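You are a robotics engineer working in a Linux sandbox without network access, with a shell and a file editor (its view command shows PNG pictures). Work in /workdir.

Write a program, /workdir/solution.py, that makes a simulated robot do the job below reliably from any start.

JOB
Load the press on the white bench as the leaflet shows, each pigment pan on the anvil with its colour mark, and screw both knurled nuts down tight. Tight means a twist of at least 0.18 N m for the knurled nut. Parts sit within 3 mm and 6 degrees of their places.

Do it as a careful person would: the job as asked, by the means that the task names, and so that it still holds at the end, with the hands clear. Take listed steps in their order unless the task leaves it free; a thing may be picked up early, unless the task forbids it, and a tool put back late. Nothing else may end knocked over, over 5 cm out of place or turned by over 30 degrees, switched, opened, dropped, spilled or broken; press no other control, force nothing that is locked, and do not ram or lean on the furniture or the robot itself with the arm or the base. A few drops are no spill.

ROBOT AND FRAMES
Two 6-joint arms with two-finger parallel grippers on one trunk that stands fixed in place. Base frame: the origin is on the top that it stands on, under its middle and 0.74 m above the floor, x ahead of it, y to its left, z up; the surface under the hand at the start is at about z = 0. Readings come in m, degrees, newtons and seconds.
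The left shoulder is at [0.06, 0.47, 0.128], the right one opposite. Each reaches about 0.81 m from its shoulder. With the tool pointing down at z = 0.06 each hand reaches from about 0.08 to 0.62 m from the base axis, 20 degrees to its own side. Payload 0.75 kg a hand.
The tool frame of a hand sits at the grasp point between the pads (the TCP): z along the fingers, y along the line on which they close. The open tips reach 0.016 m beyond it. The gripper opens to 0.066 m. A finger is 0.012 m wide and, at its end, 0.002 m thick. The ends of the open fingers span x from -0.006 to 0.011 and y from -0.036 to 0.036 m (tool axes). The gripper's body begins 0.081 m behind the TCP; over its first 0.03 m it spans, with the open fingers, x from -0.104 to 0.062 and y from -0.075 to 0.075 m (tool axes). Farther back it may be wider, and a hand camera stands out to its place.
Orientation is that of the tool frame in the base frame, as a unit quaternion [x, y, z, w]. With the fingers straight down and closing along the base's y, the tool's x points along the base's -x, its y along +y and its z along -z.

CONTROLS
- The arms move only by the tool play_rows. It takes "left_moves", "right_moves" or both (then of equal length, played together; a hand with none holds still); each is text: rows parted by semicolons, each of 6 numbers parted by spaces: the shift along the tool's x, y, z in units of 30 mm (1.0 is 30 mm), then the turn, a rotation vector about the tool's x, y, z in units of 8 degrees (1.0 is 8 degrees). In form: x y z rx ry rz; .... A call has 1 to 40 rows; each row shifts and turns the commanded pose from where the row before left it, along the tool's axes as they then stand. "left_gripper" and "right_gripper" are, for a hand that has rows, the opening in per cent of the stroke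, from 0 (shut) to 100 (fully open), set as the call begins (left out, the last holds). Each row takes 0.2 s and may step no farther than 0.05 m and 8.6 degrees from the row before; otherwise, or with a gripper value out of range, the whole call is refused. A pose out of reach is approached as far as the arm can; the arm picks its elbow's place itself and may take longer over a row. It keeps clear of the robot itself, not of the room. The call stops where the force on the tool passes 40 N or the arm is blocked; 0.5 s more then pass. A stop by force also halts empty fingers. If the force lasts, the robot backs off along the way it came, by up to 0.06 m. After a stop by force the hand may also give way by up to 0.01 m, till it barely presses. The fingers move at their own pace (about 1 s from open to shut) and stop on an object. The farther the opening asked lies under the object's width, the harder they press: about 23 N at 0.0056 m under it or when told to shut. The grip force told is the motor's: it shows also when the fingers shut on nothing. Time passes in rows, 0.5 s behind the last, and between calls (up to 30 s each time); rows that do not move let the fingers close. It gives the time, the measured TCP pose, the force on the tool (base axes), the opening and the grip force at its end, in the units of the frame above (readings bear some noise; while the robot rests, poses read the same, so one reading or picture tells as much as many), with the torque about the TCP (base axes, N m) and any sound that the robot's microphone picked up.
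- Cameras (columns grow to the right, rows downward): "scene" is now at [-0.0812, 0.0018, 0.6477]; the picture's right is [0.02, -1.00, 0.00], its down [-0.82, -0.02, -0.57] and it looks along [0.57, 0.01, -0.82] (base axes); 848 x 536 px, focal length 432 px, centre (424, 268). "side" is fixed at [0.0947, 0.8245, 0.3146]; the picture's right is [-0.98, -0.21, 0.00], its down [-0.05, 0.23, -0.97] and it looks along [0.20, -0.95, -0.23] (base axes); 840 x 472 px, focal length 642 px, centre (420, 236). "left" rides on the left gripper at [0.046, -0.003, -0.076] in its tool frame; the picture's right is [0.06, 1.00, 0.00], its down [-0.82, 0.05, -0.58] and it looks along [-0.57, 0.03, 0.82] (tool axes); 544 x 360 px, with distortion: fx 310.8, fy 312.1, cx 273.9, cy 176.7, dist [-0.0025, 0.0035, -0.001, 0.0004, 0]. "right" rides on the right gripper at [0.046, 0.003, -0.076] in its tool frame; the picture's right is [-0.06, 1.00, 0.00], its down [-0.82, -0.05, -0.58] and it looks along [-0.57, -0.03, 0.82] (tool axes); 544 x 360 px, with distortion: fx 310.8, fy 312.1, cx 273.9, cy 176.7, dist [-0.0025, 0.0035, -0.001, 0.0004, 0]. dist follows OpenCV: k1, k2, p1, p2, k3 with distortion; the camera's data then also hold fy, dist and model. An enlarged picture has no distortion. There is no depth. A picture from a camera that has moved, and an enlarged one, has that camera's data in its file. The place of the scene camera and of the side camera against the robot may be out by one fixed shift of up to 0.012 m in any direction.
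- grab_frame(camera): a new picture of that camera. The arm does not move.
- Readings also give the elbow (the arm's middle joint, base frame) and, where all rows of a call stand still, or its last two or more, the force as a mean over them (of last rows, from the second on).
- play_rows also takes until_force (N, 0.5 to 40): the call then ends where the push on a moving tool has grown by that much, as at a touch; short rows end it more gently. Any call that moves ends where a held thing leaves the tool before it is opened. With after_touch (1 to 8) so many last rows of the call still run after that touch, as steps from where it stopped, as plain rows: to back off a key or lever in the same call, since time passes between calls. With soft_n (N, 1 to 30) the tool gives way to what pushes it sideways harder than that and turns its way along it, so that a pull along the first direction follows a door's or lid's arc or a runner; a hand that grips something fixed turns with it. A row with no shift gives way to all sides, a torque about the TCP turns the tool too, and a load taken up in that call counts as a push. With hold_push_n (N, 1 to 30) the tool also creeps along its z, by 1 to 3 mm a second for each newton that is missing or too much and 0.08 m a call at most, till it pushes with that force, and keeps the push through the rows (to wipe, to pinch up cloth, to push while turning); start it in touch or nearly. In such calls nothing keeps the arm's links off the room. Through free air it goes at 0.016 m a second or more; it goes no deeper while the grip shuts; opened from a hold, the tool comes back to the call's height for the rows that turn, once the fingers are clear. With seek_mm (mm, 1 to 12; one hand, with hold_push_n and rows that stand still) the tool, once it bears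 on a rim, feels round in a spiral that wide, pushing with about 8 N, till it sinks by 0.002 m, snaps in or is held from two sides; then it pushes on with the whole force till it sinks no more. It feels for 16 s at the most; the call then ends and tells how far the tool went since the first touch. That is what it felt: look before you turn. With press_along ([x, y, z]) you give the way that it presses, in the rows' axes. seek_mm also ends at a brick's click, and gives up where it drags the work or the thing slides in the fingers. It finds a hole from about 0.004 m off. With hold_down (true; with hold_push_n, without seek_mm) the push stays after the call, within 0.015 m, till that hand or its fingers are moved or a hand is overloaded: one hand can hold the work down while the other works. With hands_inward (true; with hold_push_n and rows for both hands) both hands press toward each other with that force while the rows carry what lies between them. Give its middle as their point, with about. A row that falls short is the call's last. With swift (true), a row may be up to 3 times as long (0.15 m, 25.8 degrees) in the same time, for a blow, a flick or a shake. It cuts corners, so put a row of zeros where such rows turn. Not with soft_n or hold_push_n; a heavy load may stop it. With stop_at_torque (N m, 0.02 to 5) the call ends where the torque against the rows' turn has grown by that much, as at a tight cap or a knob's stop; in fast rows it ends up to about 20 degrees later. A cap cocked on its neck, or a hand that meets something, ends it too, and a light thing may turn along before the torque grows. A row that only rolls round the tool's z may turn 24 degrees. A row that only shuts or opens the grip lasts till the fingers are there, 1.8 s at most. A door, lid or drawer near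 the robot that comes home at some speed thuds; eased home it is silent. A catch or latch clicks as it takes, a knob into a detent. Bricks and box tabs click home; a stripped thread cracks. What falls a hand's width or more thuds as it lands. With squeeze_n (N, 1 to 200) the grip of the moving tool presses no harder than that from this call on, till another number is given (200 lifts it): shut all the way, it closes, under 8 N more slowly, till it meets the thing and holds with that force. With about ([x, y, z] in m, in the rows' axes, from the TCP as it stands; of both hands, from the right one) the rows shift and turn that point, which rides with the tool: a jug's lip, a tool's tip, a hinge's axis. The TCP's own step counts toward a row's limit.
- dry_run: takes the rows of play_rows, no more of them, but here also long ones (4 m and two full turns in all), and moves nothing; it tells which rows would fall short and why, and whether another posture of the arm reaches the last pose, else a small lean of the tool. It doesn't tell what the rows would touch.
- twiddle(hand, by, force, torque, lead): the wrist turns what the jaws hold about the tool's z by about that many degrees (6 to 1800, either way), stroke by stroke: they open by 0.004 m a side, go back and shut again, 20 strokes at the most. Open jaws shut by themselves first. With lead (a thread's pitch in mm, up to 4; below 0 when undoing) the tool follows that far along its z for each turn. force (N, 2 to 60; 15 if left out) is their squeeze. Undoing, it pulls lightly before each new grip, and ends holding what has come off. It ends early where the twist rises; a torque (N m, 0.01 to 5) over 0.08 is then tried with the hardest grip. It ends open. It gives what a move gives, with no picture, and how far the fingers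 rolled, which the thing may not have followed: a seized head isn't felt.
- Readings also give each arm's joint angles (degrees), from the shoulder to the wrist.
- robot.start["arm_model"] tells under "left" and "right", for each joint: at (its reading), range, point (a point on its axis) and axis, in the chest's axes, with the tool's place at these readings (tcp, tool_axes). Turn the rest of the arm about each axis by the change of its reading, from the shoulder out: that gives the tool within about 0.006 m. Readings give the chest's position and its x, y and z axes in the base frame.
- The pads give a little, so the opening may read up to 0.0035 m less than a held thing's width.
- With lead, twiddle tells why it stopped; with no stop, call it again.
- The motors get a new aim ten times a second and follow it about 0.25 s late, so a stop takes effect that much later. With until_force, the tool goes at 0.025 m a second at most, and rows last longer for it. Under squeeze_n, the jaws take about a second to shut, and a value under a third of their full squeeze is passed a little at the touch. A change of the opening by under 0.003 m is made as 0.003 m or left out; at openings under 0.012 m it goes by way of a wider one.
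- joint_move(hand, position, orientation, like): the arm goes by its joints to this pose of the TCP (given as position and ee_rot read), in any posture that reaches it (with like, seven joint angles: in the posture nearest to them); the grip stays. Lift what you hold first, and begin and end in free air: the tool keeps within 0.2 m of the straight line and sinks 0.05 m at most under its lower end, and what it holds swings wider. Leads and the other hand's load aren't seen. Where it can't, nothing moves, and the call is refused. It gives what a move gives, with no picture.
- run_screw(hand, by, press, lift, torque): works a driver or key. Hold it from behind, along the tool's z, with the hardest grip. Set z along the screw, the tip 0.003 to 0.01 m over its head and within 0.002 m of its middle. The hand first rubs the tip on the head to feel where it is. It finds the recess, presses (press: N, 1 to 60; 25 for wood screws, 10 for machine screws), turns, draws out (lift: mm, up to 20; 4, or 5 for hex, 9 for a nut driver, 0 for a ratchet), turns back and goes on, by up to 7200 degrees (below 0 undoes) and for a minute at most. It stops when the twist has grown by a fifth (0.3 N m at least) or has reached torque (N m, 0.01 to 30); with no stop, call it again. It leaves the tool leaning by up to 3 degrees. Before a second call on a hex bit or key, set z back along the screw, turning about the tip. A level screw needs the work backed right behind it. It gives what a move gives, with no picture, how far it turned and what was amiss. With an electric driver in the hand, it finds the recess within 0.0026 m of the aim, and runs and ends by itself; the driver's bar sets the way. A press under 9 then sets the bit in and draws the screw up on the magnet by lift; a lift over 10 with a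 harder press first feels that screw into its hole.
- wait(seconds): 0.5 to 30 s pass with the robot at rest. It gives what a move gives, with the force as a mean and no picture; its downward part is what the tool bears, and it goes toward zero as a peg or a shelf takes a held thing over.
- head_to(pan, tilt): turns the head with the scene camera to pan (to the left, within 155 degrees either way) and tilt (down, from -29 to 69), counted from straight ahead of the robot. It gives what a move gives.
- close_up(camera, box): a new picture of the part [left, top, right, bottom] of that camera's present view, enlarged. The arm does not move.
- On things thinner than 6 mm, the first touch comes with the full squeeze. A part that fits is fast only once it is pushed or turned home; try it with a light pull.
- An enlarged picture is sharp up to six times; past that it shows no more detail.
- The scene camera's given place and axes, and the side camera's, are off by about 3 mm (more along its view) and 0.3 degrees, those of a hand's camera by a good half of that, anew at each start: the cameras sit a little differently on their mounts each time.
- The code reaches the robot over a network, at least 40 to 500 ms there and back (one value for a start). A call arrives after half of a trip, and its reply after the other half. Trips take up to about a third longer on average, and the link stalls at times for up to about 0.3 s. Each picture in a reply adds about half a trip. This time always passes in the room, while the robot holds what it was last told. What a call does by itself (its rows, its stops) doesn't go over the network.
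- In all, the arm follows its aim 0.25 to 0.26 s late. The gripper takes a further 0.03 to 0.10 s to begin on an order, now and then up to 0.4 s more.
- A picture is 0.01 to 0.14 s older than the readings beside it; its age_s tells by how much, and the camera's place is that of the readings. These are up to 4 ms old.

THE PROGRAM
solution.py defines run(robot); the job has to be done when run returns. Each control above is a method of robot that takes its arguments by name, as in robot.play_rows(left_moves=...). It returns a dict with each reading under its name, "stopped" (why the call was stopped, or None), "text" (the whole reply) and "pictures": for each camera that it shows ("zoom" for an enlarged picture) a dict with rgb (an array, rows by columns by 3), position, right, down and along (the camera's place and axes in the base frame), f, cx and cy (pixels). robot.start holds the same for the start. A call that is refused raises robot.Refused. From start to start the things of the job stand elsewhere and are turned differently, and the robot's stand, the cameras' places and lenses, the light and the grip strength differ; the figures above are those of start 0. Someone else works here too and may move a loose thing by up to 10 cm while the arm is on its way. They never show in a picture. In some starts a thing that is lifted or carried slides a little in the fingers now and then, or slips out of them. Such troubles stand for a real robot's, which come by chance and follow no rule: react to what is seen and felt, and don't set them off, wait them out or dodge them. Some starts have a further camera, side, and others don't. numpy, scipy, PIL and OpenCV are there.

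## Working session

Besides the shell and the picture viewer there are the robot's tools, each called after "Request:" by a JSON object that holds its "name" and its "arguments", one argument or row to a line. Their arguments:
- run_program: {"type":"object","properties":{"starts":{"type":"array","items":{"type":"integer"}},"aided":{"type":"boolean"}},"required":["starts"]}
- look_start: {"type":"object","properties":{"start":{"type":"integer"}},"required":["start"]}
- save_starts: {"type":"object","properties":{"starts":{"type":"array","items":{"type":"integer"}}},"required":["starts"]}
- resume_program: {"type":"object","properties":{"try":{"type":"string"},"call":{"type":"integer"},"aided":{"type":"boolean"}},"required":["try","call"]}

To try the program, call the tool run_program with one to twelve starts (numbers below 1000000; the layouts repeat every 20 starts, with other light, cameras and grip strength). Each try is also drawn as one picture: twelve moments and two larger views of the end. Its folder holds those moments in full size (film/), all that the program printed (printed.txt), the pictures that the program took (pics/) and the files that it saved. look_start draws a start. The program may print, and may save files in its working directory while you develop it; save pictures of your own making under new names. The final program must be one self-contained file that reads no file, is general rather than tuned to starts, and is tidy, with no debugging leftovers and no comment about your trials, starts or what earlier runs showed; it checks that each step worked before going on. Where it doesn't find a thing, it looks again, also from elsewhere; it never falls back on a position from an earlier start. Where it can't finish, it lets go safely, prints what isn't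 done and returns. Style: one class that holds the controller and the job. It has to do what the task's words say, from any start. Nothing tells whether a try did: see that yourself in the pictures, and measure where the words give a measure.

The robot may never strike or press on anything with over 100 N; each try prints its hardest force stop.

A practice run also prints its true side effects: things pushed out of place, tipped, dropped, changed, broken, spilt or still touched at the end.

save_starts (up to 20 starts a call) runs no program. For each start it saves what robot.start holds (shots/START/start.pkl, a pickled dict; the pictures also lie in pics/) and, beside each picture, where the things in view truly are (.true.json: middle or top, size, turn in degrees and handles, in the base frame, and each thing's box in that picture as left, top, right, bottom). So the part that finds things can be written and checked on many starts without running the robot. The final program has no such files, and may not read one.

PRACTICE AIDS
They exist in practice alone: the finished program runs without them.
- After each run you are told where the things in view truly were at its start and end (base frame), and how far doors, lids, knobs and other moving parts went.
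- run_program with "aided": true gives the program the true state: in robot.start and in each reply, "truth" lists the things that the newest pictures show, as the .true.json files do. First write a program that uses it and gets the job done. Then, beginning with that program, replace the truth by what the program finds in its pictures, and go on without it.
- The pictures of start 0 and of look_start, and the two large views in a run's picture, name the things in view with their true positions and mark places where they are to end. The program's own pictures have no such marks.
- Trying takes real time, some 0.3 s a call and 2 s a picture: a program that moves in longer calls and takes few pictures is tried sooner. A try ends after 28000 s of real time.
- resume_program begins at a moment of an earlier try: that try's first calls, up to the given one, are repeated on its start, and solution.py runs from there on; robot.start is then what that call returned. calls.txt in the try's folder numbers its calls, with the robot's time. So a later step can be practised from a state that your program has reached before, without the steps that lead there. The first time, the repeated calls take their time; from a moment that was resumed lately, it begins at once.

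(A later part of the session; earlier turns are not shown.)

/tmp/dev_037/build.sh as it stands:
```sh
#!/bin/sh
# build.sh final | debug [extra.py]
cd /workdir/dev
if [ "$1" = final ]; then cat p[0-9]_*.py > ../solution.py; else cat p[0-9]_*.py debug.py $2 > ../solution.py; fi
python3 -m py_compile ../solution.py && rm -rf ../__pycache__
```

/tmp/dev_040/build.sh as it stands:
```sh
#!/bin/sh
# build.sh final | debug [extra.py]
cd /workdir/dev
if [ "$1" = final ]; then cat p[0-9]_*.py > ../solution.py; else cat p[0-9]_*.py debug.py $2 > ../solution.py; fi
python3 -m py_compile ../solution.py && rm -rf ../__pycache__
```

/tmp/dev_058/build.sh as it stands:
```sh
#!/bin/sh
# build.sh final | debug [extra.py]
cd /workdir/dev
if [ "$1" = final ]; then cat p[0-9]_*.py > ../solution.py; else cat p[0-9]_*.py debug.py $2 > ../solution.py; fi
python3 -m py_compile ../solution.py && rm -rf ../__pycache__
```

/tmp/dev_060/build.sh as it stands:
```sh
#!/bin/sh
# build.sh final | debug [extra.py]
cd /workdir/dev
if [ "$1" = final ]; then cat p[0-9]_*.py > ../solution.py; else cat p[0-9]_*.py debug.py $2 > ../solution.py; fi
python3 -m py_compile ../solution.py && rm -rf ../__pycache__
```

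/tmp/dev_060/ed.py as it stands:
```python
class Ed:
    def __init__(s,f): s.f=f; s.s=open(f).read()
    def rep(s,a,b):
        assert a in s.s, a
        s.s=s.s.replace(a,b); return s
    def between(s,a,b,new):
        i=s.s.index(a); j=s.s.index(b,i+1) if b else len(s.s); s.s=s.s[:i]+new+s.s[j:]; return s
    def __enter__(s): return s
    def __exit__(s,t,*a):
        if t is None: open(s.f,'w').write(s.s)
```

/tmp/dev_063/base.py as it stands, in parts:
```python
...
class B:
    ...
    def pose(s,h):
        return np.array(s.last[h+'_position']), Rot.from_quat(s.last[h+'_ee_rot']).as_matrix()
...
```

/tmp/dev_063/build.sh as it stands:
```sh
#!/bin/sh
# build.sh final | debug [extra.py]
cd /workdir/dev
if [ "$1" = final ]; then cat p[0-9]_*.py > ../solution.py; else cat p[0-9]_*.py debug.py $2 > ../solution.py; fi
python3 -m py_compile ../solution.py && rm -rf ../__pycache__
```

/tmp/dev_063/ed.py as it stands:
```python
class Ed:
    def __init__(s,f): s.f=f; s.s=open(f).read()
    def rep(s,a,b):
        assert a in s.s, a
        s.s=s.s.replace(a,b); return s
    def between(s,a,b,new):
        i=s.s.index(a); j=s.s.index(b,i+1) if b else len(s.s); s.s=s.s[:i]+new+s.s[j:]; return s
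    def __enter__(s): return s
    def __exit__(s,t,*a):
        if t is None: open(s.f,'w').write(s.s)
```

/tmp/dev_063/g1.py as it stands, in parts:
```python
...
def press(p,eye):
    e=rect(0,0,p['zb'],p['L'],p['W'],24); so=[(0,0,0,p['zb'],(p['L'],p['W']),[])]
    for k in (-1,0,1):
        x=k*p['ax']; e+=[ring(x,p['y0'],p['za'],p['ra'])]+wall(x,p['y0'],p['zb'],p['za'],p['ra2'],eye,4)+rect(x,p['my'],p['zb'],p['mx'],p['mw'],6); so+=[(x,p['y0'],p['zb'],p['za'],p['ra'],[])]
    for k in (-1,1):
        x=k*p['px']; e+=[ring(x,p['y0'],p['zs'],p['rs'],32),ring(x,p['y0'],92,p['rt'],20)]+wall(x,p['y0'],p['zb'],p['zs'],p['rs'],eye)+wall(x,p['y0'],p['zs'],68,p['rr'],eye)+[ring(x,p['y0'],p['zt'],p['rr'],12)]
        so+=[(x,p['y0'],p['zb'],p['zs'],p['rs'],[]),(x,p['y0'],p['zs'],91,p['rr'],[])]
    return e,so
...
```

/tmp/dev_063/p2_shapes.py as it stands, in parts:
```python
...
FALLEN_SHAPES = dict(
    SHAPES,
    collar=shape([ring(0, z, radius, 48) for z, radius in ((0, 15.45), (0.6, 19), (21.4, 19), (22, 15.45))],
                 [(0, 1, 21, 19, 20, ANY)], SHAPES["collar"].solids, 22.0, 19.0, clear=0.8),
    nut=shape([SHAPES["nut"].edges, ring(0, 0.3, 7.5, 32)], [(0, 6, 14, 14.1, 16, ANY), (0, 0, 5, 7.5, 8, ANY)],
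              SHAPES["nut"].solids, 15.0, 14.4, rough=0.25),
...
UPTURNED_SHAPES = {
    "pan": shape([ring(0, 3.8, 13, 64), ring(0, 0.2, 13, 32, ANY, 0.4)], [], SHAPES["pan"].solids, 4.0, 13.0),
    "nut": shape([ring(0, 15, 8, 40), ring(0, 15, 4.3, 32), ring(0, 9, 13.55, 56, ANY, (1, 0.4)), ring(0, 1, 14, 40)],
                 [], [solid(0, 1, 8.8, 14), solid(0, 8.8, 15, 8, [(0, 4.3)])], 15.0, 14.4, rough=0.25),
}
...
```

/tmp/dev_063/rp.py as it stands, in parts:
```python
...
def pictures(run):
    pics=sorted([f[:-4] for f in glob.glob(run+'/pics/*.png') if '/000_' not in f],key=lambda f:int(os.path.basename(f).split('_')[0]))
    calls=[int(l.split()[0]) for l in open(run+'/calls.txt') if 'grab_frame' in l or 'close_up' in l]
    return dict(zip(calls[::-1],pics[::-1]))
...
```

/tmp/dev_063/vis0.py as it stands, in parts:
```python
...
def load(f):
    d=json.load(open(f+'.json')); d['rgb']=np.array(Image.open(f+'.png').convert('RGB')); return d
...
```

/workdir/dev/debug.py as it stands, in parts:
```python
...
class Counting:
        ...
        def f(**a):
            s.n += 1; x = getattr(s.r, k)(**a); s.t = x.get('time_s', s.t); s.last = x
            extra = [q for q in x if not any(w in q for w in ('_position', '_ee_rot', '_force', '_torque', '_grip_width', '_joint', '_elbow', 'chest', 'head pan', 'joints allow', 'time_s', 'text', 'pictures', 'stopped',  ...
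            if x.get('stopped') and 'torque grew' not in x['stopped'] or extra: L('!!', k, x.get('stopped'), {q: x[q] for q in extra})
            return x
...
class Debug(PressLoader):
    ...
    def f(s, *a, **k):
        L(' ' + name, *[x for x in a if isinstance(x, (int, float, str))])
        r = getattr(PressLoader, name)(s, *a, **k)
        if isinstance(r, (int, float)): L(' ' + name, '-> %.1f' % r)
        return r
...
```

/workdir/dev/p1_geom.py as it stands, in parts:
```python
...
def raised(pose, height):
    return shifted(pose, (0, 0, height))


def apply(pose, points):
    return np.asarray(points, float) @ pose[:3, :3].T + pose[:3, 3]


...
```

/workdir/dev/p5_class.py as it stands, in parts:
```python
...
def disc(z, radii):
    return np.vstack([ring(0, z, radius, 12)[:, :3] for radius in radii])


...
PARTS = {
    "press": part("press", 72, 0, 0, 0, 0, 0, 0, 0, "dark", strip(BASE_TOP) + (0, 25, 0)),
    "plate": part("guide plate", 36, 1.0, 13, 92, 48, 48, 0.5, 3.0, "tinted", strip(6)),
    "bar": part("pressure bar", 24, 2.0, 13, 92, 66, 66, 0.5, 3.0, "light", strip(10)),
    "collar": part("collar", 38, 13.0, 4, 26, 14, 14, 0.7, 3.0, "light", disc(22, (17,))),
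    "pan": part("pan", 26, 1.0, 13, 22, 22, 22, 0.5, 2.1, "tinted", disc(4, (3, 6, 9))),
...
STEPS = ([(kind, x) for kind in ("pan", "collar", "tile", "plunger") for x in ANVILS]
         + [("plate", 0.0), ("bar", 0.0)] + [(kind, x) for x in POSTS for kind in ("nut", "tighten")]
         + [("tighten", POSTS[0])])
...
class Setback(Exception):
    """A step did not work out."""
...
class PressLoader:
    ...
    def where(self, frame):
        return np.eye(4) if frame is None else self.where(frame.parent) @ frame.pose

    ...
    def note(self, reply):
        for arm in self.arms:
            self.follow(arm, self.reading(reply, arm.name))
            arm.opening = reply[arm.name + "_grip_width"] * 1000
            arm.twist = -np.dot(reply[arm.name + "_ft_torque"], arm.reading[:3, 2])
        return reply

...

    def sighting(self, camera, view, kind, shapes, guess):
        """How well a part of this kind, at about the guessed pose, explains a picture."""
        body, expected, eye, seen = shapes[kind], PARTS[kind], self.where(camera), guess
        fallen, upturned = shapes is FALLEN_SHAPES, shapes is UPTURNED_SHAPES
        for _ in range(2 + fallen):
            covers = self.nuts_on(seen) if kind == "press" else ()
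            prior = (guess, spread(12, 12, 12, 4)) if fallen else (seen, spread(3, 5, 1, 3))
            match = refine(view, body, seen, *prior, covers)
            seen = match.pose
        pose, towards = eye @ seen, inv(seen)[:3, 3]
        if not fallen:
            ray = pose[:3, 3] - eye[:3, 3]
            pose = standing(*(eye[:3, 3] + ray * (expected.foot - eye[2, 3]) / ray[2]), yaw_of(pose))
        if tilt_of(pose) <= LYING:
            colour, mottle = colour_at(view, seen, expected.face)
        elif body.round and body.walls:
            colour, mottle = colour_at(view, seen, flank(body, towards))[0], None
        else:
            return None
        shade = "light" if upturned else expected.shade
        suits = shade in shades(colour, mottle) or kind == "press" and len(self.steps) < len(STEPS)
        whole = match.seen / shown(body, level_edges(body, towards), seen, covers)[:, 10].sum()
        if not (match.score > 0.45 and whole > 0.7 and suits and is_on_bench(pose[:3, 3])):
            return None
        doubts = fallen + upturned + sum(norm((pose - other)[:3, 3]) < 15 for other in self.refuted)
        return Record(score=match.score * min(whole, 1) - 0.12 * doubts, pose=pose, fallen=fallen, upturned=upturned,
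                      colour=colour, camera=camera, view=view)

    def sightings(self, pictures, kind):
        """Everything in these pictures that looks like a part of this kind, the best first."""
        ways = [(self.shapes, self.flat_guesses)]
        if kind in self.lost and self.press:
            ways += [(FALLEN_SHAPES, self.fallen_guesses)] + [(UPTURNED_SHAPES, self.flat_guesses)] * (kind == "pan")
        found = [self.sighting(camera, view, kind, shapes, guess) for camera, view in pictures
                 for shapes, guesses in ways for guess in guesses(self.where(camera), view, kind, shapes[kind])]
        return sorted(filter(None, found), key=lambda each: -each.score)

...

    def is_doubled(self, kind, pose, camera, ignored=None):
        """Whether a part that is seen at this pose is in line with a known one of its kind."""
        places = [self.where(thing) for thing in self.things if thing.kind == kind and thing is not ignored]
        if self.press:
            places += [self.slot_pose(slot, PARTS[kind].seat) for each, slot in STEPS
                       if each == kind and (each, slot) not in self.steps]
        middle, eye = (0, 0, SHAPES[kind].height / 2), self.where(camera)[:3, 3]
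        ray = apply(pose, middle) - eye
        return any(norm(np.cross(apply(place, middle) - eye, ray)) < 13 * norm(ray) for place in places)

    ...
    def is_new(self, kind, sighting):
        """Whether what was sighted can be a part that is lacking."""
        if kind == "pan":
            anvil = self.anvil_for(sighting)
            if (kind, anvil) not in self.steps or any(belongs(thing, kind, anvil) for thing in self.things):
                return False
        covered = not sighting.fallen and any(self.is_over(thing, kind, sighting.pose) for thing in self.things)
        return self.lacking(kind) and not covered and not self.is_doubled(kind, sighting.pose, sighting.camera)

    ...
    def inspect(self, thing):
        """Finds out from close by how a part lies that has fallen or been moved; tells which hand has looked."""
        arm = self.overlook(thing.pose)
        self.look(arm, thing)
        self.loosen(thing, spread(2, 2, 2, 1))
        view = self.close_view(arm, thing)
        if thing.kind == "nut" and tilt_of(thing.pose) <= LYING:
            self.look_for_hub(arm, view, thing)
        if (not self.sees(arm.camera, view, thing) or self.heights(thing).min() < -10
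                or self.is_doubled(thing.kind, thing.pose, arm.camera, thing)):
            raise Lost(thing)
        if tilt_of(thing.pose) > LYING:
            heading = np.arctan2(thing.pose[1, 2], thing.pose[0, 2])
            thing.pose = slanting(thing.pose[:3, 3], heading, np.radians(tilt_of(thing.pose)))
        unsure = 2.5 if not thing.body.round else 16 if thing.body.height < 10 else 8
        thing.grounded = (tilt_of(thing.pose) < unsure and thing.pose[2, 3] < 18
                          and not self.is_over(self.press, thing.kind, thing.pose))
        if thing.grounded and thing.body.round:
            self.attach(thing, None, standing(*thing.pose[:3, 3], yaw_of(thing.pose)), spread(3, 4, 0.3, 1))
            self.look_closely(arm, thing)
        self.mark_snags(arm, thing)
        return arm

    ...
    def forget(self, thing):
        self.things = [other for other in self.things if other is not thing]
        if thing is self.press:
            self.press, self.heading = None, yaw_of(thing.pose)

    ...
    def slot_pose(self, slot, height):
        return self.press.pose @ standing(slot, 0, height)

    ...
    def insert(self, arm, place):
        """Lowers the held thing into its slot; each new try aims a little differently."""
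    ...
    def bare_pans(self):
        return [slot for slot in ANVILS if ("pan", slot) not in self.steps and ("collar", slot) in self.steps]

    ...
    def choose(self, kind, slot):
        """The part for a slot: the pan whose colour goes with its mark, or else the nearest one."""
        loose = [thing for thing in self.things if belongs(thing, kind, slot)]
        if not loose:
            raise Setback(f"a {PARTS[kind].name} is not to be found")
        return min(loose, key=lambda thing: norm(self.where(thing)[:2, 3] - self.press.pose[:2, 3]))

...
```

```bash
cd /workdir/dev; for p in "21 208" "26 185" "23 328" "27 668"; do set -- $p; grep -n "^$(( $2 ))[ .:]\|^ *$2 " ../runs/063_start$1/calls.txt | cut -c1-150| head -2; done; head -3 ../runs/063_start21/calls.txt | cut -c1-200; python3 sm.py ../runs/063_start21 205 210 | head; python3 sm.py ../runs/063_start26 176 187 | cut -c1-140 | head -30;  python3 sm.py ../runs/063_start27 560 660 'NOTE|SETBACK|STEP|SEATED|PLAN'; python3 sm.py ../runs/063_start23 354 420 'NOTE|SETBACK|STEP|SEATED|PLAN'
```

```text
208:208 543.5 s play_rows
185:185 366.0 s close_up
328:328 749.3 s close_up
668:668 1526.3 s grab_frame
1 4.3 s play_rows
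2 6.5 s play_rows
3 7.0 s grab_frame
205/536 pl [216.2 -62.7 150.7] F [-1.7 11.4 -2.8] w50.4
207/540 mv 17 z146.8 miss [1.8 -1.3 -36.2 -0.6 0.5 -0.2] bias [0. 0. 0. 0. 0. 0.] F [-3.9 17.4 -5.7] w0.0 post [41. 84. 43.]
207/540 set_grip 49.0
208/544 pl [216. -62.7 182.9] F [1.6 -4.7 2.7] w48.6
208/544 SETBACK the collar has slipped out of the fingers
209/546 mv 4 z211.7 miss [-2.4 -2.4 -2.8 0.3 0.1 -0.2] bias [0. 0. 0. 0. 0. 0.] F [0.8 -2.1 -7.1] w48.6 post [38. 89. 43.]
209/546 SURVEY
209/546 travel
210/551 mv 18 z241.3 miss [-2.9 0.5 1.5 1.1 0.2 0.] bias [0. 0. 0. 0. 0. 0.] F [7.1 -2.9 2.6] w48.6 post [102. 93. -4.]
176/354 !! play_rows None {'heard': 'thud'}
176/354 pl [284.5 13.8 170.7] F [-2. 5.2 -0.5] w50.4
178/358 mv 21 z147.3 miss [-1.3 -2.8 -56.1 2.1 0.9 0.2] bias [0. 0. 0. 0. 0. 0.] F [-5.9 11.2 -4.6] w0.0 post [38. 98. 83.]
178/358 set_grip 49.0
179/360 pl [284.1 14.7 203.5] F [-6.1 11.6 -4.4] w48.6
180/361 mv 4 z228.5 miss [-2.8 -0.3 -2. 0.4 -0.1 -0.2] bias [0. 0. 0. 0. 0. 0.] F [2.3 -3.5 -4.7] w48.6 post [32. 103. 83.]
180/361 look press
181/361 see press ok 0.67/154/2 [-0.2 -0.1 0.5 0.1 -0.2 -0.4] sd [2.4 2.4 1.4 0.5 0.5 0.5]
181/361 see tile NO 0.25/33/137 [-78.7 -89.2 146.5 -10.9 12.8 -3.4] sd [1.3 1.2 1.7 0.5 0.5 3.]
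181/361 see collar NO 0.74/33/13 [8.3 25.2 -33.5 -2.3 5.7 0.2] sd [1.5 1.1 1.8 0.5 0.5 3.]
181/361 err [-9.4 -4.2 0.4 -0.9 -2.6 -2.3]
182/361 see collar NO 0.16/101/10z [-0.2 1.6 -6.3 3.9 2.1 0.] sd [1.6 1.5 1.9 3. 3. 1.]
183/364 mv 4 z255.6 miss [-2.7 -0.1 -1.9 0.1 0.2 -0.3] bias [0. 0. 0. 0. 0. 0.] F [4. -5.9 -3.] w48.6 post [32. 107. 83.]
183/364 look press
184/364 see press ok 0.70/139/2 [-0. -0.2 1.1 0.1 0.1 -0.2] sd [1. 1. 1.3 0.3 0.3 0.3]
184/364 see tile NO 0.86/32/30 [37.8 29.6 -57.1 18.5 4.3 -0.3] sd [1.3 1.2 1.6 0.5 0.5 3.]
184/364 see collar NO 0.74/47/7 [8.6 20.1 -30.3 -0.5 3.2 0.] sd [1.5 1.1 1.7 0.5 0.5 3.]
184/364 see tile NO 0.33/24/223 [-106.9 -169.1 210.9 -11.1 19.9 -2.3] sd [1.6 1.3 1.8 0.5 0.5 3.]
184/364 see collar ok 0.76/60/2 [5.1 11.1 -13.4 -1. 1.6 -0.2] sd [1.9 1.1 2. 0.5 0.5 3.]
184/364 err [-9.6 -4.3 0.5 -0.9 -2.6 -2.]
185/364 see collar NO 0.27/84/7z [-5.9 0.6 -1.9 2. 12.6 -0.1] sd [4. 4. 4.1 6. 6. 1.]
185/364 SETBACK the collar is not in sight
186/368 mv 4 z287.7 miss [-2.1 0.2 -3.5 0.6 0.1 -0.2] bias [0. 0. 0. 0. 0. 0.] F [7.4 -13.3 4.5] w48.6 post [32. 110. 83.]
186/368 SURVEY
186/368 travel
187/372 mv 17 z241.3 miss [-0.5 0.9 3.5 0.4 -1.1 -0.] bias [0. 0. 0. 0. 0. 0.] F [7.7 -2.6 4.8] w48.6 post [100. 95. -0.]
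561/1236 SETBACK the plunger has slipped out of the fingers
568/1243 NOTE adopt plunger 0.62 fallen
568/1243 NOTE found [('plunger', [326, -40, 19], 108)]
571/1260 NOTE lies plunger [328. -40. 15.] tilt 108 on press [-91. 83.] False 
571/1260 PLAN plunger -48.0 right cost 12.2 lean -72 rest [150. 0.] 3.8s
595/1317 PLAN plunger -48.0 left cost 0.2 lean 0 rest None 0.1s
623/1382 SEATED plunger True [-0.7 0.4 0.] tilt 0.2
623/1382 STEP plunger 0.0
623/1382 PLAN plunger 0.0 right cost 3.5 lean 24 rest None 0.5s
633/1415 NOTE drop plunger [308. 8. 138.] on press [-40. 71.]
637/1422 SETBACK the plunger has slipped out of the fingers
354/842 NOTE adopt collar 0.67 fallen
354/842 NOTE found [('collar', [301, 73, 10], 31)]
357/852 SETBACK the collar is not in sight
375/907 NOTE adopt collar 0.66 fallen
375/907 NOTE found [('collar', [400, -117, 24], 91)]
379/921 NOTE lies collar [402. -120. 20.] tilt 89 on press [-6. 218.] False 
379/921 PLAN collar 48.0 right cost 2.2 lean -72 rest [130. -100.] 5.0s
404/988 PLAN collar 48.0 right cost 0.4 lean 0 rest None 0.2s
```

```bash
cd /workdir/dev; cat > multi.py <<'EOF'

# CASES = {time: (run, statecall, kind, stop after this step is done, shaken)}
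def HOOK(d):
    d.note(R.start)
    for a in d.arms: a.command, a.bias, a.parked = a.reading, np.zeros(6), False
    t = d.choose(*d.steps[0])
    d.forget(t); d.lost[t.kind] = raised(d.press.pose, 100); d.shaken = bool(d.bare_pans())
    d.first = d.steps[0]
_install = Debug.install
def install(s, kind, slot):
    if s.first not in s.steps: raise Setback('test over')
    _install(s, kind, slot)
Debug.install = install
_run = run
def run(robot):
    global RESUME
    c = CASES[min(CASES, key=lambda t: abs(t - robot.start['time_s']))]
    RESUME = '/workdir/runs/%s/state%04d.pkl' % c[:2]
    _run(robot)
EOF
(echo "CASES={543.5:('063_start21',192),366:('063_start26',166),749.3:('063_start23',309),1422:('063_start27',623)}"; cat multi.py) > /tmp/x.py; ./build.sh debug /tmp/x.py; grep -n "^637 " ../runs/063_start27/calls.txt
```

```text
637:637 1422.3 s play_rows
```

Request:
{"name": "resume_program", "arguments": {
  "try": "runs/063_start21",
  "call": 209
}}

```text
start 21: the program ran to its end; ended at 797 s after 110 calls; force stops 0; side effects: none; picture: runs/064_start21/film.png
truly, at the start (base frame, m): three pan press middle [0.287, -0.091, 0.046], turned -18.0 degrees; pan of loose green pigment middle [0.208, 0.081, 0.015], turned -82.0 degrees; die collar middle [0.269, 0.234, 0.015], turned -82.0 degrees; pressing tile middle [0.348, 0.244, 0.014], turned -82.0 degrees; brass plunger middle [0.208, -0.362, 0.021], turned -85.0 degrees; pan of loose purple pigment middle [0.19, 0.223, 0.015], turned -82.0 degrees; die collar middle [0.278, 0.162, 0.015], turned -82.0 degrees; pressing tile middle [0.358, 0.173, 0.014], turned -82.0 degrees; brass plunger middle [0.213, -0.421, 0.021], turned -85.0 degrees; pan of loose orange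 pigment middle [0.199, 0.152, 0.015], turned -82.0 degrees; die collar middle [0.288, 0.091, 0.015], turned -82.0 degrees; pressing tile middle [0.367, 0.102, 0.014], turned -82.0 degrees; brass plunger middle [0.218, -0.481, 0.021], turned -85.0 degrees; guide plate middle [0.33, -0.411, 0.022], turned -85.0 degrees; pressure bar middle [0.397, -0.405, 0.018], turned -85.0 degrees; knurled nut middle [0.262, -0.377, 0.012], turned -85.0 degrees
truly, at the end (base frame, m): three pan press middle [0.287, -0.091, 0.046], turned -18.0 degrees; pan of loose green pigment middle [0.242, -0.077, 0.024], turned -73.0 degrees; die collar middle [0.269, 0.234, 0.015], turned -82.0 degrees; pressing tile middle [0.348, 0.245, 0.014], turned -82.0 degrees; brass plunger middle [0.208, -0.362, 0.021], turned -85.0 degrees; pan of loose purple pigment middle [0.287, -0.092, 0.024], turned -40.0 degrees; die collar middle [0.278, 0.163, 0.015], turned -82.0 degrees; pressing tile middle [0.358, 0.173, 0.014], turned -82.0 degrees; brass plunger middle [0.213, -0.421, 0.021], turned -85.0 degrees; pan of loose orange pigment middle [0.334, -0.106, 0.024], turned 149.0 degrees; die collar middle [0.242, -0.077, 0.025], turned -58.0 degrees; pressing tile middle [0.367, 0.102, 0.014], turned -82.0 degrees; brass plunger middle [0.218, -0.481, 0.021], turned -85.0 degrees; guide plate middle [0.33, -0.411, 0.022], turned -85.0 degrees; pressure bar middle [0.397, -0.405, 0.018], turned -85.0 degrees; knurled nut middle [0.262, -0.377, 0.012], turned -85.0 degrees
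Not finished (test over). Still to do: collar, collar, tile, tile, tile, plunger, plunger, plunger, guide plate, pressure bar, knurled nut, tightening, knurled nut, tightening, tightening
```

Request:
{"name": "resume_program", "arguments": {
  "try": "runs/063_start26",
  "call": 186
}}

```text
start 26: the program ran to its end; ended at 775 s after 185 calls; force stops 0; side effects: none; picture: runs/065_start26/film.png
truly, at the start (base frame, m): three pan press middle [0.24, -0.006, 0.046], turned -162.0 degrees; pan of loose green pigment middle [0.263, 0.164, 0.015], turned -82.0 degrees; die collar middle [0.323, 0.318, 0.015], turned -82.0 degrees; pressing tile middle [0.402, 0.329, 0.014], turned -82.0 degrees; brass plunger middle [0.265, -0.248, 0.021], turned -94.0 degrees; pan of loose purple pigment middle [0.243, 0.307, 0.015], turned -82.0 degrees; die collar middle [0.333, 0.246, 0.015], turned -82.0 degrees; pressing tile middle [0.412, 0.258, 0.014], turned -82.0 degrees; brass plunger middle [0.261, -0.308, 0.021], turned -94.0 degrees; pan of loose orange pigment middle [0.253, 0.235, 0.015], turned -82.0 degrees; die collar middle [0.343, 0.175, 0.015], turned -82.0 degrees; pressing tile middle [0.422, 0.186, 0.014], turned -82.0 degrees; brass plunger middle [0.257, -0.367, 0.021], turned -94.0 degrees; guide plate middle [0.378, -0.315, 0.022], turned -94.0 degrees; pressure bar middle [0.445, -0.319, 0.018], turned -94.0 degrees; knurled nut middle [0.316, -0.271, 0.012], turned -94.0 degrees
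truly, at the end (base frame, m): three pan press middle [0.24, -0.006, 0.046], turned -162.0 degrees; pan of loose green pigment middle [0.285, 0.008, 0.024], turned -151.0 degrees; die collar middle [0.323, 0.318, 0.015], turned -82.0 degrees; pressing tile middle [0.402, 0.329, 0.014], turned -82.0 degrees; brass plunger middle [0.265, -0.248, 0.021], turned -94.0 degrees; pan of loose purple pigment middle [0.24, -0.007, 0.024], turned -85.0 degrees; die collar middle [0.333, 0.246, 0.015], turned -82.0 degrees; pressing tile middle [0.412, 0.258, 0.014], turned -82.0 degrees; brass plunger middle [0.261, -0.308, 0.021], turned -94.0 degrees; pan of loose orange pigment middle [0.193, -0.021, 0.024], turned 129.0 degrees; die collar middle [0.285, 0.009, 0.025], turned -179.0 degrees; pressing tile middle [0.422, 0.186, 0.014], turned -82.0 degrees; brass plunger middle [0.257, -0.367, 0.021], turned -94.0 degrees; guide plate middle [0.378, -0.315, 0.022], turned -94.0 degrees; pressure bar middle [0.445, -0.319, 0.018], turned -94.0 degrees; knurled nut middle [0.316, -0.271, 0.012], turned -94.0 degrees
Not finished (test over). Still to do: collar, collar, tile, tile, tile, plunger, plunger, plunger, guide plate, pressure bar, knurled nut, tightening, knurled nut, tightening, tightening
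```

```bash
cd /workdir/dev; for r in 064_start21 065_start26; do echo == $r; python3 sm.py ../runs/$r 0 2000 'NOTE|SETBACK|STEP|SEATED|PLAN' | cut -c1-130; done
```

```text
== 064_start21
192/0 STEP collar -48.0
206/572 NOTE adopt collar 0.62 fallen
206/572 NOTE found [('collar', [264, -15, 4], 1)]
210/590 NOTE lies collar [266. -15. -1.] tilt 0 on press [-44. 69.] True 
210/590 NOTE reopen [-48.0, 0.0, 48.0]
210/590 STEP pan -48.0
213/597 SETBACK the pan is not in sight
220/608 NOTE adopt pan 0.69 
220/608 NOTE found [('pan', [303, -27, 13], 0)]
224/623 NOTE lies pan [311. -29. 2.] tilt 0 on press [4. 70.] True 
224/623 PLAN pan -48.0 right cost 2.0 lean 0 rest None 0.3s
251/684 SEATED pan True [0.1 0.3 -0.6] tilt 0.5
251/684 STEP pan 0.0
254/691 NOTE lies pan [286. -94. 22.] tilt 0 on press [1. -0.] False 
257/696 SEATED pan True [0.5 -0.9 -0.2] tilt 0.3
257/696 STEP pan 48.0
260/701 NOTE lies pan [333. -109. 23.] tilt 0 on press [49. 0.] False 
263/706 SEATED pan True [1. -0.3 -0.] tilt 0.1
263/706 STEP collar -48.0
267/711 NOTE lies collar [266. -14. 0.] tilt 0 on press [-44. 70.] True 
267/711 PLAN collar -48.0 right cost 1.7 lean -8 rest None 0.2s
301/788 SEATED collar True [0.5 -0.5 -0.6] tilt 0.4
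== 065_start26
166/0 STEP collar -48.0
180/389 NOTE adopt collar 0.60 fallen
180/389 NOTE found [('collar', [399, 74, 23], 90)]
183/404 NOTE lies collar [398. 73. 26.] tilt 89 on press [-180. -24.] False 
183/404 NOTE reopen [-48.0, 0.0, 48.0]
183/404 STEP pan -48.0
186/408 SETBACK the pan is not in sight
193/417 NOTE adopt pan 0.75 fallen
193/417 NOTE found [('pan', [270, -22, 19], 1)]
196/427 NOTE lies pan [273. -22. 15.] tilt 1 on press [-31. 29.] False 
196/427 PLAN pan -48.0 right cost 10.0 lean 24 rest None 3.0s
221/479 SEATED pan True [0.4 0.2 -0.3] tilt 0.2
221/479 STEP pan 0.0
224/485 NOTE lies pan [235. -5. 22.] tilt 0 on press [0. 1.] False 
227/488 SEATED pan True [0.3 1. 0.1] tilt 0.2
227/488 STEP pan 48.0
230/492 NOTE lies pan [188. -19. 23.] tilt 1 on press [49. 0.] False 
233/495 SEATED pan True [1.5 1. 0.] tilt 0.4
233/495 STEP collar -48.0
237/506 NOTE lies collar [400. 74. 19.] tilt 90 on press [-182. -23.] False 
237/506 PLAN collar -48.0 right cost 9.6 lean 64 rest [130. 100.] 1.4s
249/545 SETBACK the right hand is held up
254/560 NOTE lies collar [387. 78. 19.] tilt 90 on press [-170. -31.] False 
254/560 PLAN collar -48.0 right cost 12.0 lean 64 rest [130. 100.] 1.4s
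263/591 SETBACK the right hand is held up
268/607 NOTE lies collar [385. 78. 18.] tilt 90 on press [-169. -32.] False 
268/607 PLAN collar -48.0 left cost 6.2 lean 90 rest [146.3 106.4] 7.5s
297/668 NOTE lies collar [144. 103. 19.] tilt 90 on press [54. -130.] False 
297/668 PLAN collar -48.0 left cost 0.8 lean 64 rest [130. 100.] 1.7s
321/716 PLAN collar -48.0 left cost 0.3 lean 0 rest None 0.1s
350/768 SEATED collar True [0.6 -0.7 -1.] tilt 0.1
```

```bash
cd /workdir/dev; for n in 20 22 24; do echo == $n; python3 sm.py ../runs/063_start$n 20 200 'NOTE|SETBACK|STEP|SEATED' | head -12 | cut -c1-130; done; cat rp.py | head -40; cat t15.py | head -50
```

```text
== 20
35/89 NOTE drop pan [322. -47. 110.] on press [-35. -7.]
45/100 SETBACK the pan is not in sight
151/346 NOTE found []
151/346 SETBACK a pan is not to be found
== 22
35/97 NOTE drop pan [225. 246. 83.] on press [-182. -147.]
39/104 SETBACK the pan has slipped out of the fingers
46/111 NOTE adopt pan 0.83 
46/111 NOTE found [('pan', [225, 245, 13], 0)]
50/121 NOTE lies pan [224. 245. 15.] tilt 0 on press [-181. -147.] True 
80/181 SEATED pan True [-0. -0.3 -0.] tilt 0.3
80/181 STEP pan 0.0
92/212 NOTE drop pan [308. 28. 119.] on press [1. -2.]
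102/227 SETBACK the pan is not in sight
158/371 NOTE adopt pan 0.45 
158/371 NOTE found [('pan', [560, 136, 13], 0)]
161/379 SETBACK the pan is not in sight
== 24
31/82 NOTE drop pan [250. -51. 114.] on press [-37. -7.]
41/95 SETBACK the pan is not in sight
147/342 NOTE found []
147/342 SETBACK a pan is not to be found
# replay observations: rp.py RUN kind [from to [draw]]
from dv import *
def pictures(run):
    pics=sorted([f[:-4] for f in glob.glob(run+'/pics/*.png') if '/000_' not in f],key=lambda f:int(os.path.basename(f).split('_')[0]))
    calls=[int(l.split()[0]) for l in open(run+'/calls.txt') if 'grab_frame' in l or 'close_up' in l]
    return dict(zip(calls[::-1],pics[::-1]))
@cache
def loaded(n):
    b=SHAPES['press']
    for k,x in STEPS[:n]:
        if k not in ('tile','nut','tighten'): b=joined(b,SHAPES[k],x,PARTS[k].seat)
    return b
def view_of(P,o):
    v=make_view(load(P[o['n']]))
    if o['tool'] is not None and o['kind']!='fingers': mask_fingers(v,o['tool'],o['opening'])
    return v
if __name__=='__main__':
    run,kind=sys.argv[1:3]; a,b=(int(sys.argv[3]),int(sys.argv[4])) if len(sys.argv)>3 else (0,9999)
    P=pictures(run); ims=[]
    for o in pickle.load(open(run+'/obs.pkl','rb')):
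        if o['kind']==kind and a<=o['n']<=b and o['tool'] is not None and o['score']>0.2:
            v=view_of(P,o); cov=[(SHAPES[k],p) for k,p in o['covers']]
            body=loaded(o['loaded']) if kind=='press' else SHAPES[kind]; f=fit(v,body,o['guess'],o['cov'],cov)
            print(o['n'],'z' if v.focal[0]>450 else 'w','held' if o['held'] else '','%.2f->%.2f/%d/%.0f'%(o['score'],f.score,f.seen,f.surprise),dg(step_of(inv(o['guess'])@f.pose)).round(1),'old',dg(step_of(inv(o['guess'])@o['pose'])).round(1))
            ims.append(draw(v,[(body,f.pose,cov)],1.1,str(o['n'])))
    if len(sys.argv)>5: tile(ims[-6:],3,'/tmp/m.png')
# offline sighting regression
from rp import *
from multiprocessing import Pool
C=[('037_start35',630,'nut',(303,-266)),('037_start38',454,'nut',(210,-335)),('037_start28',172,'collar',(268,271)),('037_start28',183,'collar',(268,271)),
   ('033_start2',157,'collar',(248,185)),('034_start2',553,'plunger',(228,-126)),('036_start21',355,'tile',(135,0)),('036_start21',375,'tile',(126,22)),('036_start21',92,'pan',(218,116)),('037_start35',235,'tile',(420,325)),('037_start27',761,'nut',(268,-225)),('037_start34',111,'collar',(267,280)),('058_start63',494,'nut',(57,-104)),('058_start67',96,'pan',(305,316))]
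def one(c):
    run,n,kind,xy=c; run='../runs/'+run; cv2.setNumThreads(1)
    P=pictures(run)
    while 'scene' not in P.get(n,''): n-=1
    st=pickle.load(open(max(f for f in glob.glob(run+'/state*.pkl') if int(f[-8:-4])<n),'rb'))
    s=PressLoader.__new__(PressLoader); s.__dict__.update(st); s.shapes=dict(SHAPES); s.refuted=[]; s.lacking=lambda k:True
    for t in s.things: t.body=SHAPES[t.kind]; t.__dict__.setdefault('anvil',None)
    s.things=[t for t in s.things if not (t.kind==kind and norm(t.pose[:2,3]-xy)<15)]
    s.lost={kind:standing(0,0,100,0)}
    P0=pictures(run.replace('034_','033_')); first=min(k for k in P0 if 'scene' in P0[k]); s.suspects=changes(make_view(load(P[n])),make_view(load(P0[first])),25)
    D=[]
    if len(sys.argv)>1: PressLoader.sighting.__globals__['DIAG']=lambda l: norm(apply(l['pose'],(0,0,SHAPES[kind].height/2))[:2]-xy)<25 and print('   %.2f whole %.2f'%(l['score'],l['whole']),l['fallen'],l['suits'],l['colour'].round(2).tolist(),l['pose'][:3,3].round(),'t%.0f'%tilt_of(l['pose']))
    near=min(norm(p[:2]-xy) for p in s.suspects+[np.ones(3)*999])
    F=[f for f in s.sightings([(s.head,make_view(load(P[n+k]))) for k in (1,2,3)],kind) if s.is_new(kind,f)]
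    mid=lambda f:apply(f.pose,(0,0,SHAPES[kind].height/2))[:2]
    fmt=lambda f:'%.2f%s%s t%.0f'%(f.score,'F' if f.fallen else '',f.pose[:3,3].round().astype(int).tolist(),tilt_of(f.pose))
    return '%s %d %s susp%.0f TRUE %s | FALSE %s'%(run[8:],n,kind,near,'; '.join([fmt(f) for f in F if norm(mid(f)-xy)<22][:2]),'; '.join([fmt(f) for f in F if norm(mid(f)-xy)>=22][:2]))
if __name__=='__main__':
    for l in Pool(2).imap(one,[C[int(a)] for a in sys.argv[1:]] or C): print(l)
```

```bash
cd /workdir/dev; cat > t25.py <<'EOF'
from rp import *
ims=[]
for run,a in (('063_start20',45),('063_start22',102),('063_start24',41)):
    P=pictures('../runs/'+run)
    print(run,[(k,os.path.basename(P[k])[-6:]) for k in sorted(P) if a-6<=k<=a+26])
    ks=[k for k in sorted(P) if k>a and 'scene' in P[k]][:1]
    hk=[k for k in sorted(P) if k>a and ('left' in P[k] or 'right' in P[k])][:1]
    for k in (ks[0]+2,hk[0]):
        im=load(P[k])['rgb']; ims.append(cv2.resize(np.clip((im/255.)**.75*255,0,255).astype(np.uint8),(800,520)))
cv2.imwrite('/tmp/m.png',np.vstack([np.hstack(ims[i:i+2]) for i in (0,2,4)])[...,::-1])
EOF
python3 t25.py
```

```text
063_start20 [(41, '1_left'), (42, '2_zoom'), (44, '5_left'), (45, '6_zoom'), (49, '_scene'), (50, '2_zoom'), (51, '3_zoom'), (52, '4_zoom'), (53, '5_zoom'), (54, '6_zoom'), (56, '_scene'), (57, '0_zoom'), (58, '1_zoom'), (59, '2_zoom'), (60, '3_zoom'), (61, '4_zoom'), (63, '_right'), (66, '1_left'), (68, '4_left'), (70, '6_left')]
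063_start22 [(98, '1_left'), (99, '3_zoom'), (101, '5_left'), (102, '6_zoom'), (106, '_scene'), (107, '2_zoom'), (108, '3_zoom'), (109, '4_zoom'), (110, '5_zoom'), (111, '6_zoom'), (113, '_scene'), (114, '9_zoom'), (115, '0_zoom'), (116, '1_zoom'), (117, '2_zoom'), (118, '3_zoom'), (120, '6_left'), (122, '8_left'), (124, '0_left'), (126, '3_left'), (128, '5_left')]
063_start24 [(37, '6_left'), (38, '7_zoom'), (40, '0_left'), (41, '1_zoom'), (45, '_scene'), (46, '8_zoom'), (47, '9_zoom'), (48, '0_zoom'), (49, '1_zoom'), (50, '2_zoom'), (52, '_scene'), (53, '6_zoom'), (54, '7_zoom'), (55, '8_zoom'), (56, '9_zoom'), (57, '0_zoom'), (59, '_right'), (62, '7_left'), (64, '0_left'), (66, '2_left')]
```

View /tmp/m.png

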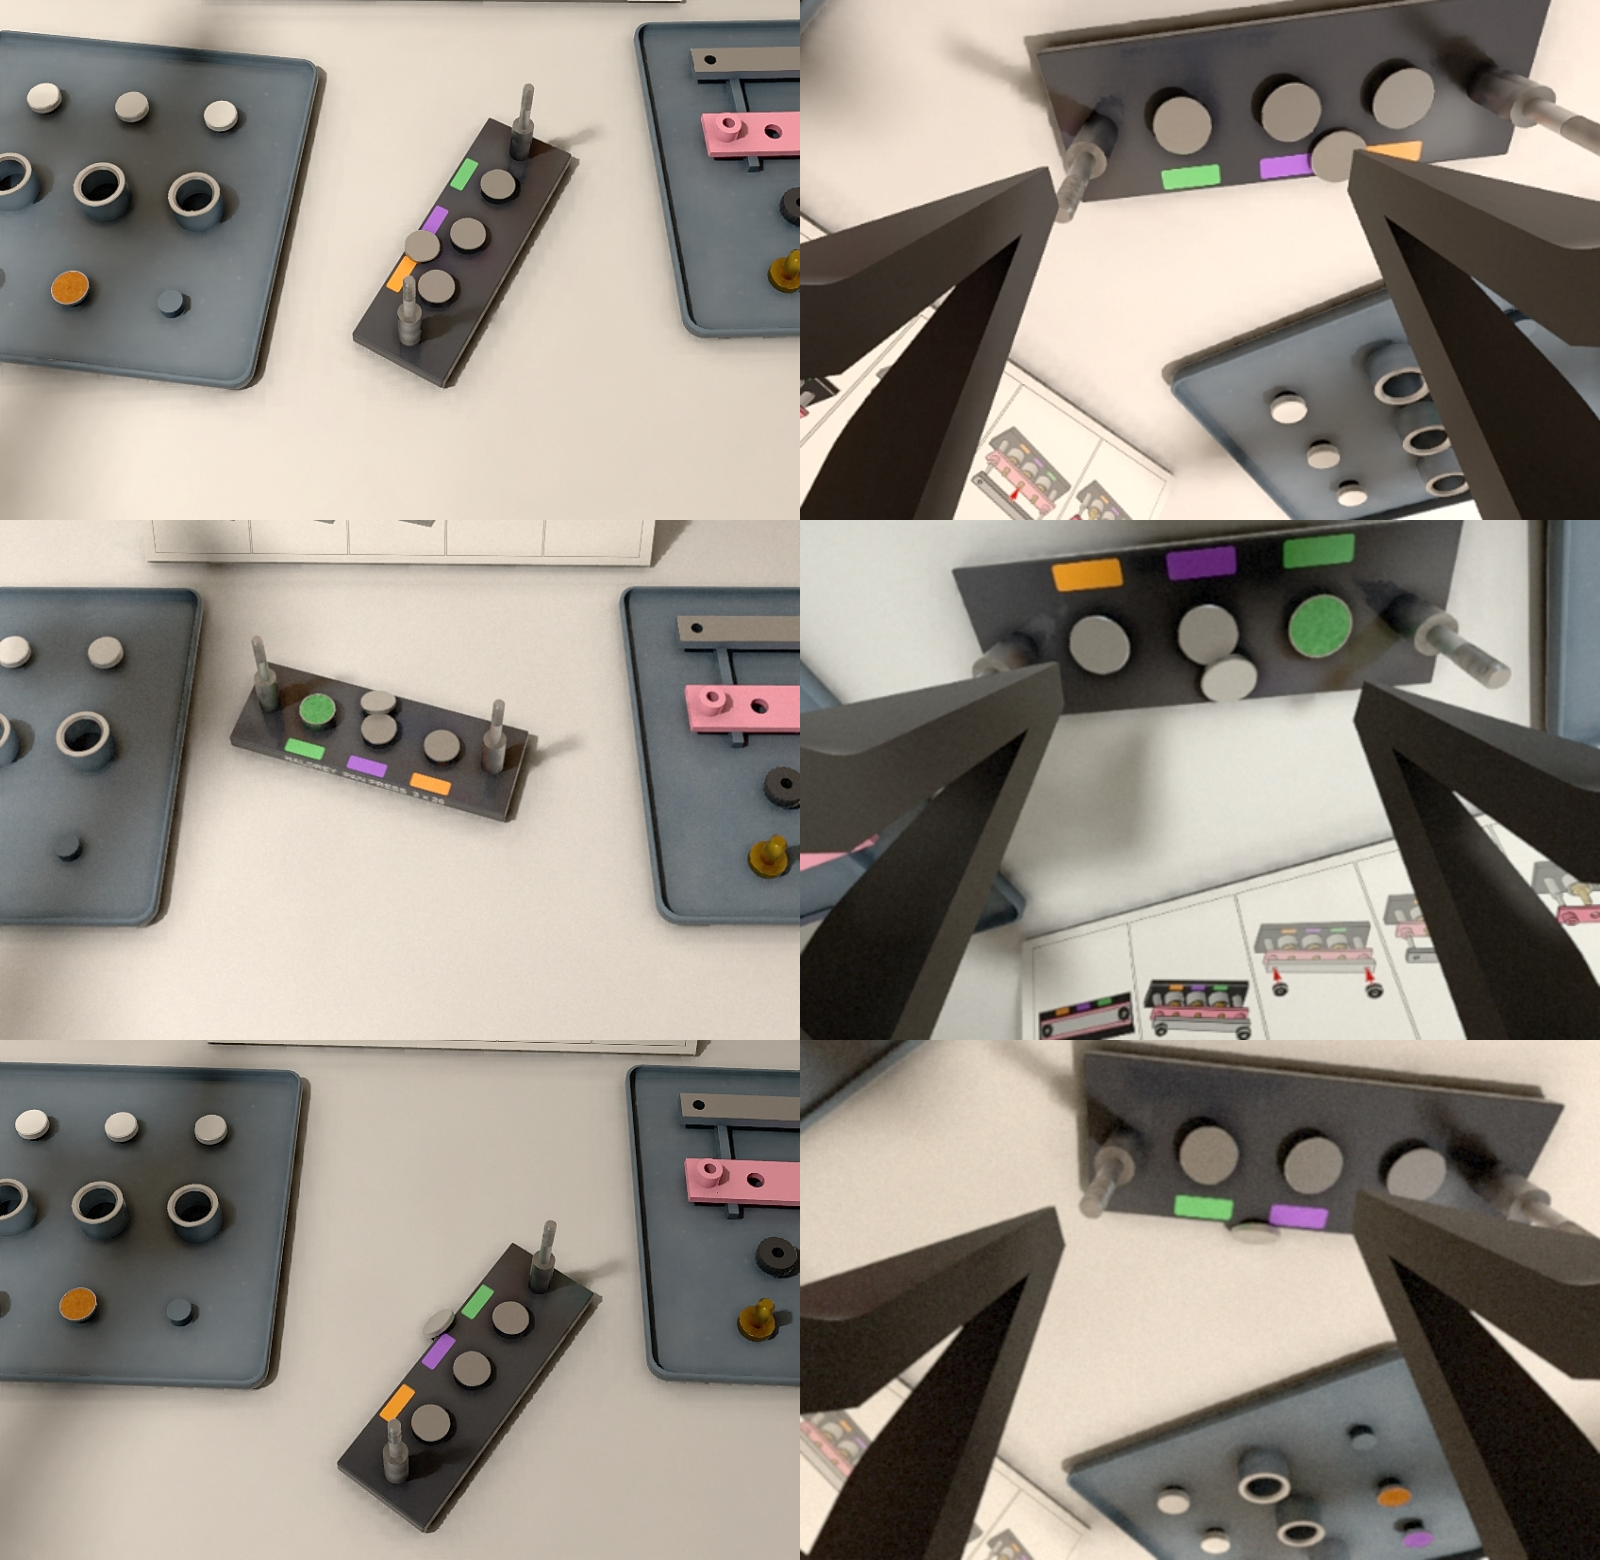

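```bash
cd /workdir/dev; cat > /tmp/e2.py <<'EOF'
import sys; sys.path.insert(0, '/workdir/dev')
from ed import Ed
with Ed('/workdir/dev/p5_class.py') as e:
    e.rep('def sighting(self, camera, view, kind, shapes, guess):', 'def sighting(self, camera, view, kind, shapes, fallen, guess):')
    e.rep('''        fallen, upturned = shapes is FALLEN_SHAPES, shapes is UPTURNED_SHAPES
''', '''        upturned = shapes is UPTURNED_SHAPES
''')
    e.between('''        ways = [(self.shapes, self.flat_guesses)]''', '''        return sorted(filter(None, found)''', '''        ways, found = [(self.shapes, False)], []
        if kind in self.lost and self.press:
            ways += [(FALLEN_SHAPES, True)] + [(UPTURNED_SHAPES, False), (UPTURNED_SHAPES, True)] * (kind == "pan")
        for (camera, view), (shapes, fallen) in product(pictures, ways):
            guesses = self.fallen_guesses if fallen else self.flat_guesses
            found += [self.sighting(camera, view, kind, shapes, fallen, guess)
                      for guess in guesses(self.where(camera), view, kind, shapes[kind])]
''')
    e.between('''    def is_doubled(self''', '''        middle, eye =''', '''    def is_doubled(self, kind, seen, camera):
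        """Whether a part that is seen is in line with a known one of its kind; upturned, it may pass for any disc."""
        places = [self.where(thing) for thing in self.things
                  if thing is not seen and (thing.kind == kind or seen.upturned and thing.body.round)]
        if self.press:
            places += [self.slot_pose(slot, PARTS[kind].seat) for each, slot in STEPS
                       if each == kind and ((each, slot) not in self.steps or seen.upturned and kind == "pan")]
''')
    e.rep('ray = apply(pose, middle) - eye', 'ray = apply(seen.pose, middle) - eye')
    e.rep('self.is_doubled(kind, sighting.pose, sighting.camera)', 'self.is_doubled(kind, sighting, sighting.camera)')
    e.rep('self.is_doubled(thing.kind, thing.pose, arm.camera, thing)', 'self.is_doubled(thing.kind, thing, arm.camera)')
    e.rep("doubts = fallen + upturned + sum(", "doubts = (fallen or upturned) + sum(")
EOF
python3 /tmp/e2.py; python3 - <<'EOF'
s=open('/workdir/dev/t15.py').read()
s=s.replace("('058_start67',96,'pan',(305,316))]","('058_start67',96,'pan',(305,316)),('063_start20',49,'pan',(0,0)),('063_start22',106,'pan',(0,0)),('063_start24',45,'pan',(0,0)),('063_start22',43,'pan',(225,245)),('063_start21',150,'pan',(239,35))]")
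s=s.replace("    s.things=[t for t","    if xy==(0,0): xy=s.choose(*s.steps[0]).pose[:2,3]\n    s.things=[t for t")
s=s.replace("st=pickle.load(open(max(f for f in glob.glob(run+'/state*.pkl') if int(f[-8:-4])<n),'rb'))","st=pickle.load(open(max([f for f in glob.glob(run+'/state*.pkl') if int(f[-8:-4])<n] or [min(glob.glob(run+'/state*.pkl'))]),'rb'))")
s=s.replace("'F' if f.fallen else ''","'F'*f.fallen+'U'*f.upturned")
open('/workdir/dev/t15.py','w').write(s)
EOF
ls ../runs/063_start20 ../runs/063_start22 ../runs/063_start24 | grep state | head; time python3 t15.py 8 13 15 17 18
```

```text
state1637.pkl
state1701.pkl
state1759.pkl
state1815.pkl
state1872.pkl
state1899.pkl
state1942.pkl
state2006.pkl
state2060.pkl
state0080.pkl
036_start21 92 pan susp9 TRUE 0.92[216, 115, 13] t0; 0.92[216, 115, 13] t0 | FALSE 
058_start67 96 pan susp8 TRUE  | FALSE 
063_start22 106 pan susp8 TRUE  | FALSE 0.66FU[335, 30, 15] t21; 0.42FU[450, 124, 40] t38
063_start22 43 pan susp112 TRUE  | FALSE 
063_start21 150 pan susp7 TRUE  | FALSE 
real	0m18.379s
user	0m28.977s
sys	0m0.571s
```

```bash
cd /workdir/dev; python3 - <<'EOF'
s=open('/workdir/dev/t15.py').read()
s=s.replace("    if xy==(0,0): xy=s.choose(*s.steps[0]).pose[:2,3]\n","    if kind=='pan' and run[8:11]>'050':\n        if n<int(min(glob.glob(run+'/state*.pkl'))[-8:-4]): s.steps=list(STEPS); s.things=[t for t in s.things if t.kind!='pan' or t.anvil!=-48]\n        else: s.forget(s.choose(*s.steps[0]))\n")
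s=s.replace("('063_start20',49,'pan',(0,0)),('063_start22',106,'pan',(0,0)),('063_start24',45,'pan',(0,0))","('063_start20',49,'pan',(270,-10)),('063_start22',106,'pan',(335,30)),('063_start24',45,'pan',(240,-25))")
open('/workdir/dev/t15.py','w').write(s)
EOF
for n in 20 24; do ls ../runs/063_start$n | grep state | head -1; done; time python3 t15.py 8 13 14 15 16 17 18
```

```text
state1637.pkl
state1636.pkl
036_start21 92 pan susp9 TRUE 0.92[216, 115, 13] t0; 0.92[216, 115, 13] t0 | FALSE 
058_start67 96 pan susp8 TRUE 0.75FU[307, 318, 4] t1; 0.75FU[309, 319, 1] t1 | FALSE 
063_start20 49 pan susp4 TRUE 0.74FU[265, -2, -6] t5; 0.60FU[263, -2, -4] t29 | FALSE 0.76U[284, 209, 13] t0; 0.74U[284, 209, 13] t0
063_start22 106 pan susp3 TRUE 0.66FU[335, 30, 15] t21 | FALSE 0.42FU[450, 124, 40] t38; 0.42FU[452, 124, 38] t38
063_start24 45 pan susp20 TRUE  | FALSE 0.76U[305, 221, 13] t0; 0.73U[305, 221, 13] t0
063_start22 43 pan susp112 TRUE 0.83[225, 245, 13] t0; 0.82[225, 245, 13] t0 | FALSE 
063_start21 150 pan susp7 TRUE 0.93[239, 35, 13] t0; 0.81F[238, 35, 14] t0 | FALSE 
real	0m22.809s
user	0m39.125s
sys	0m0.649s
```

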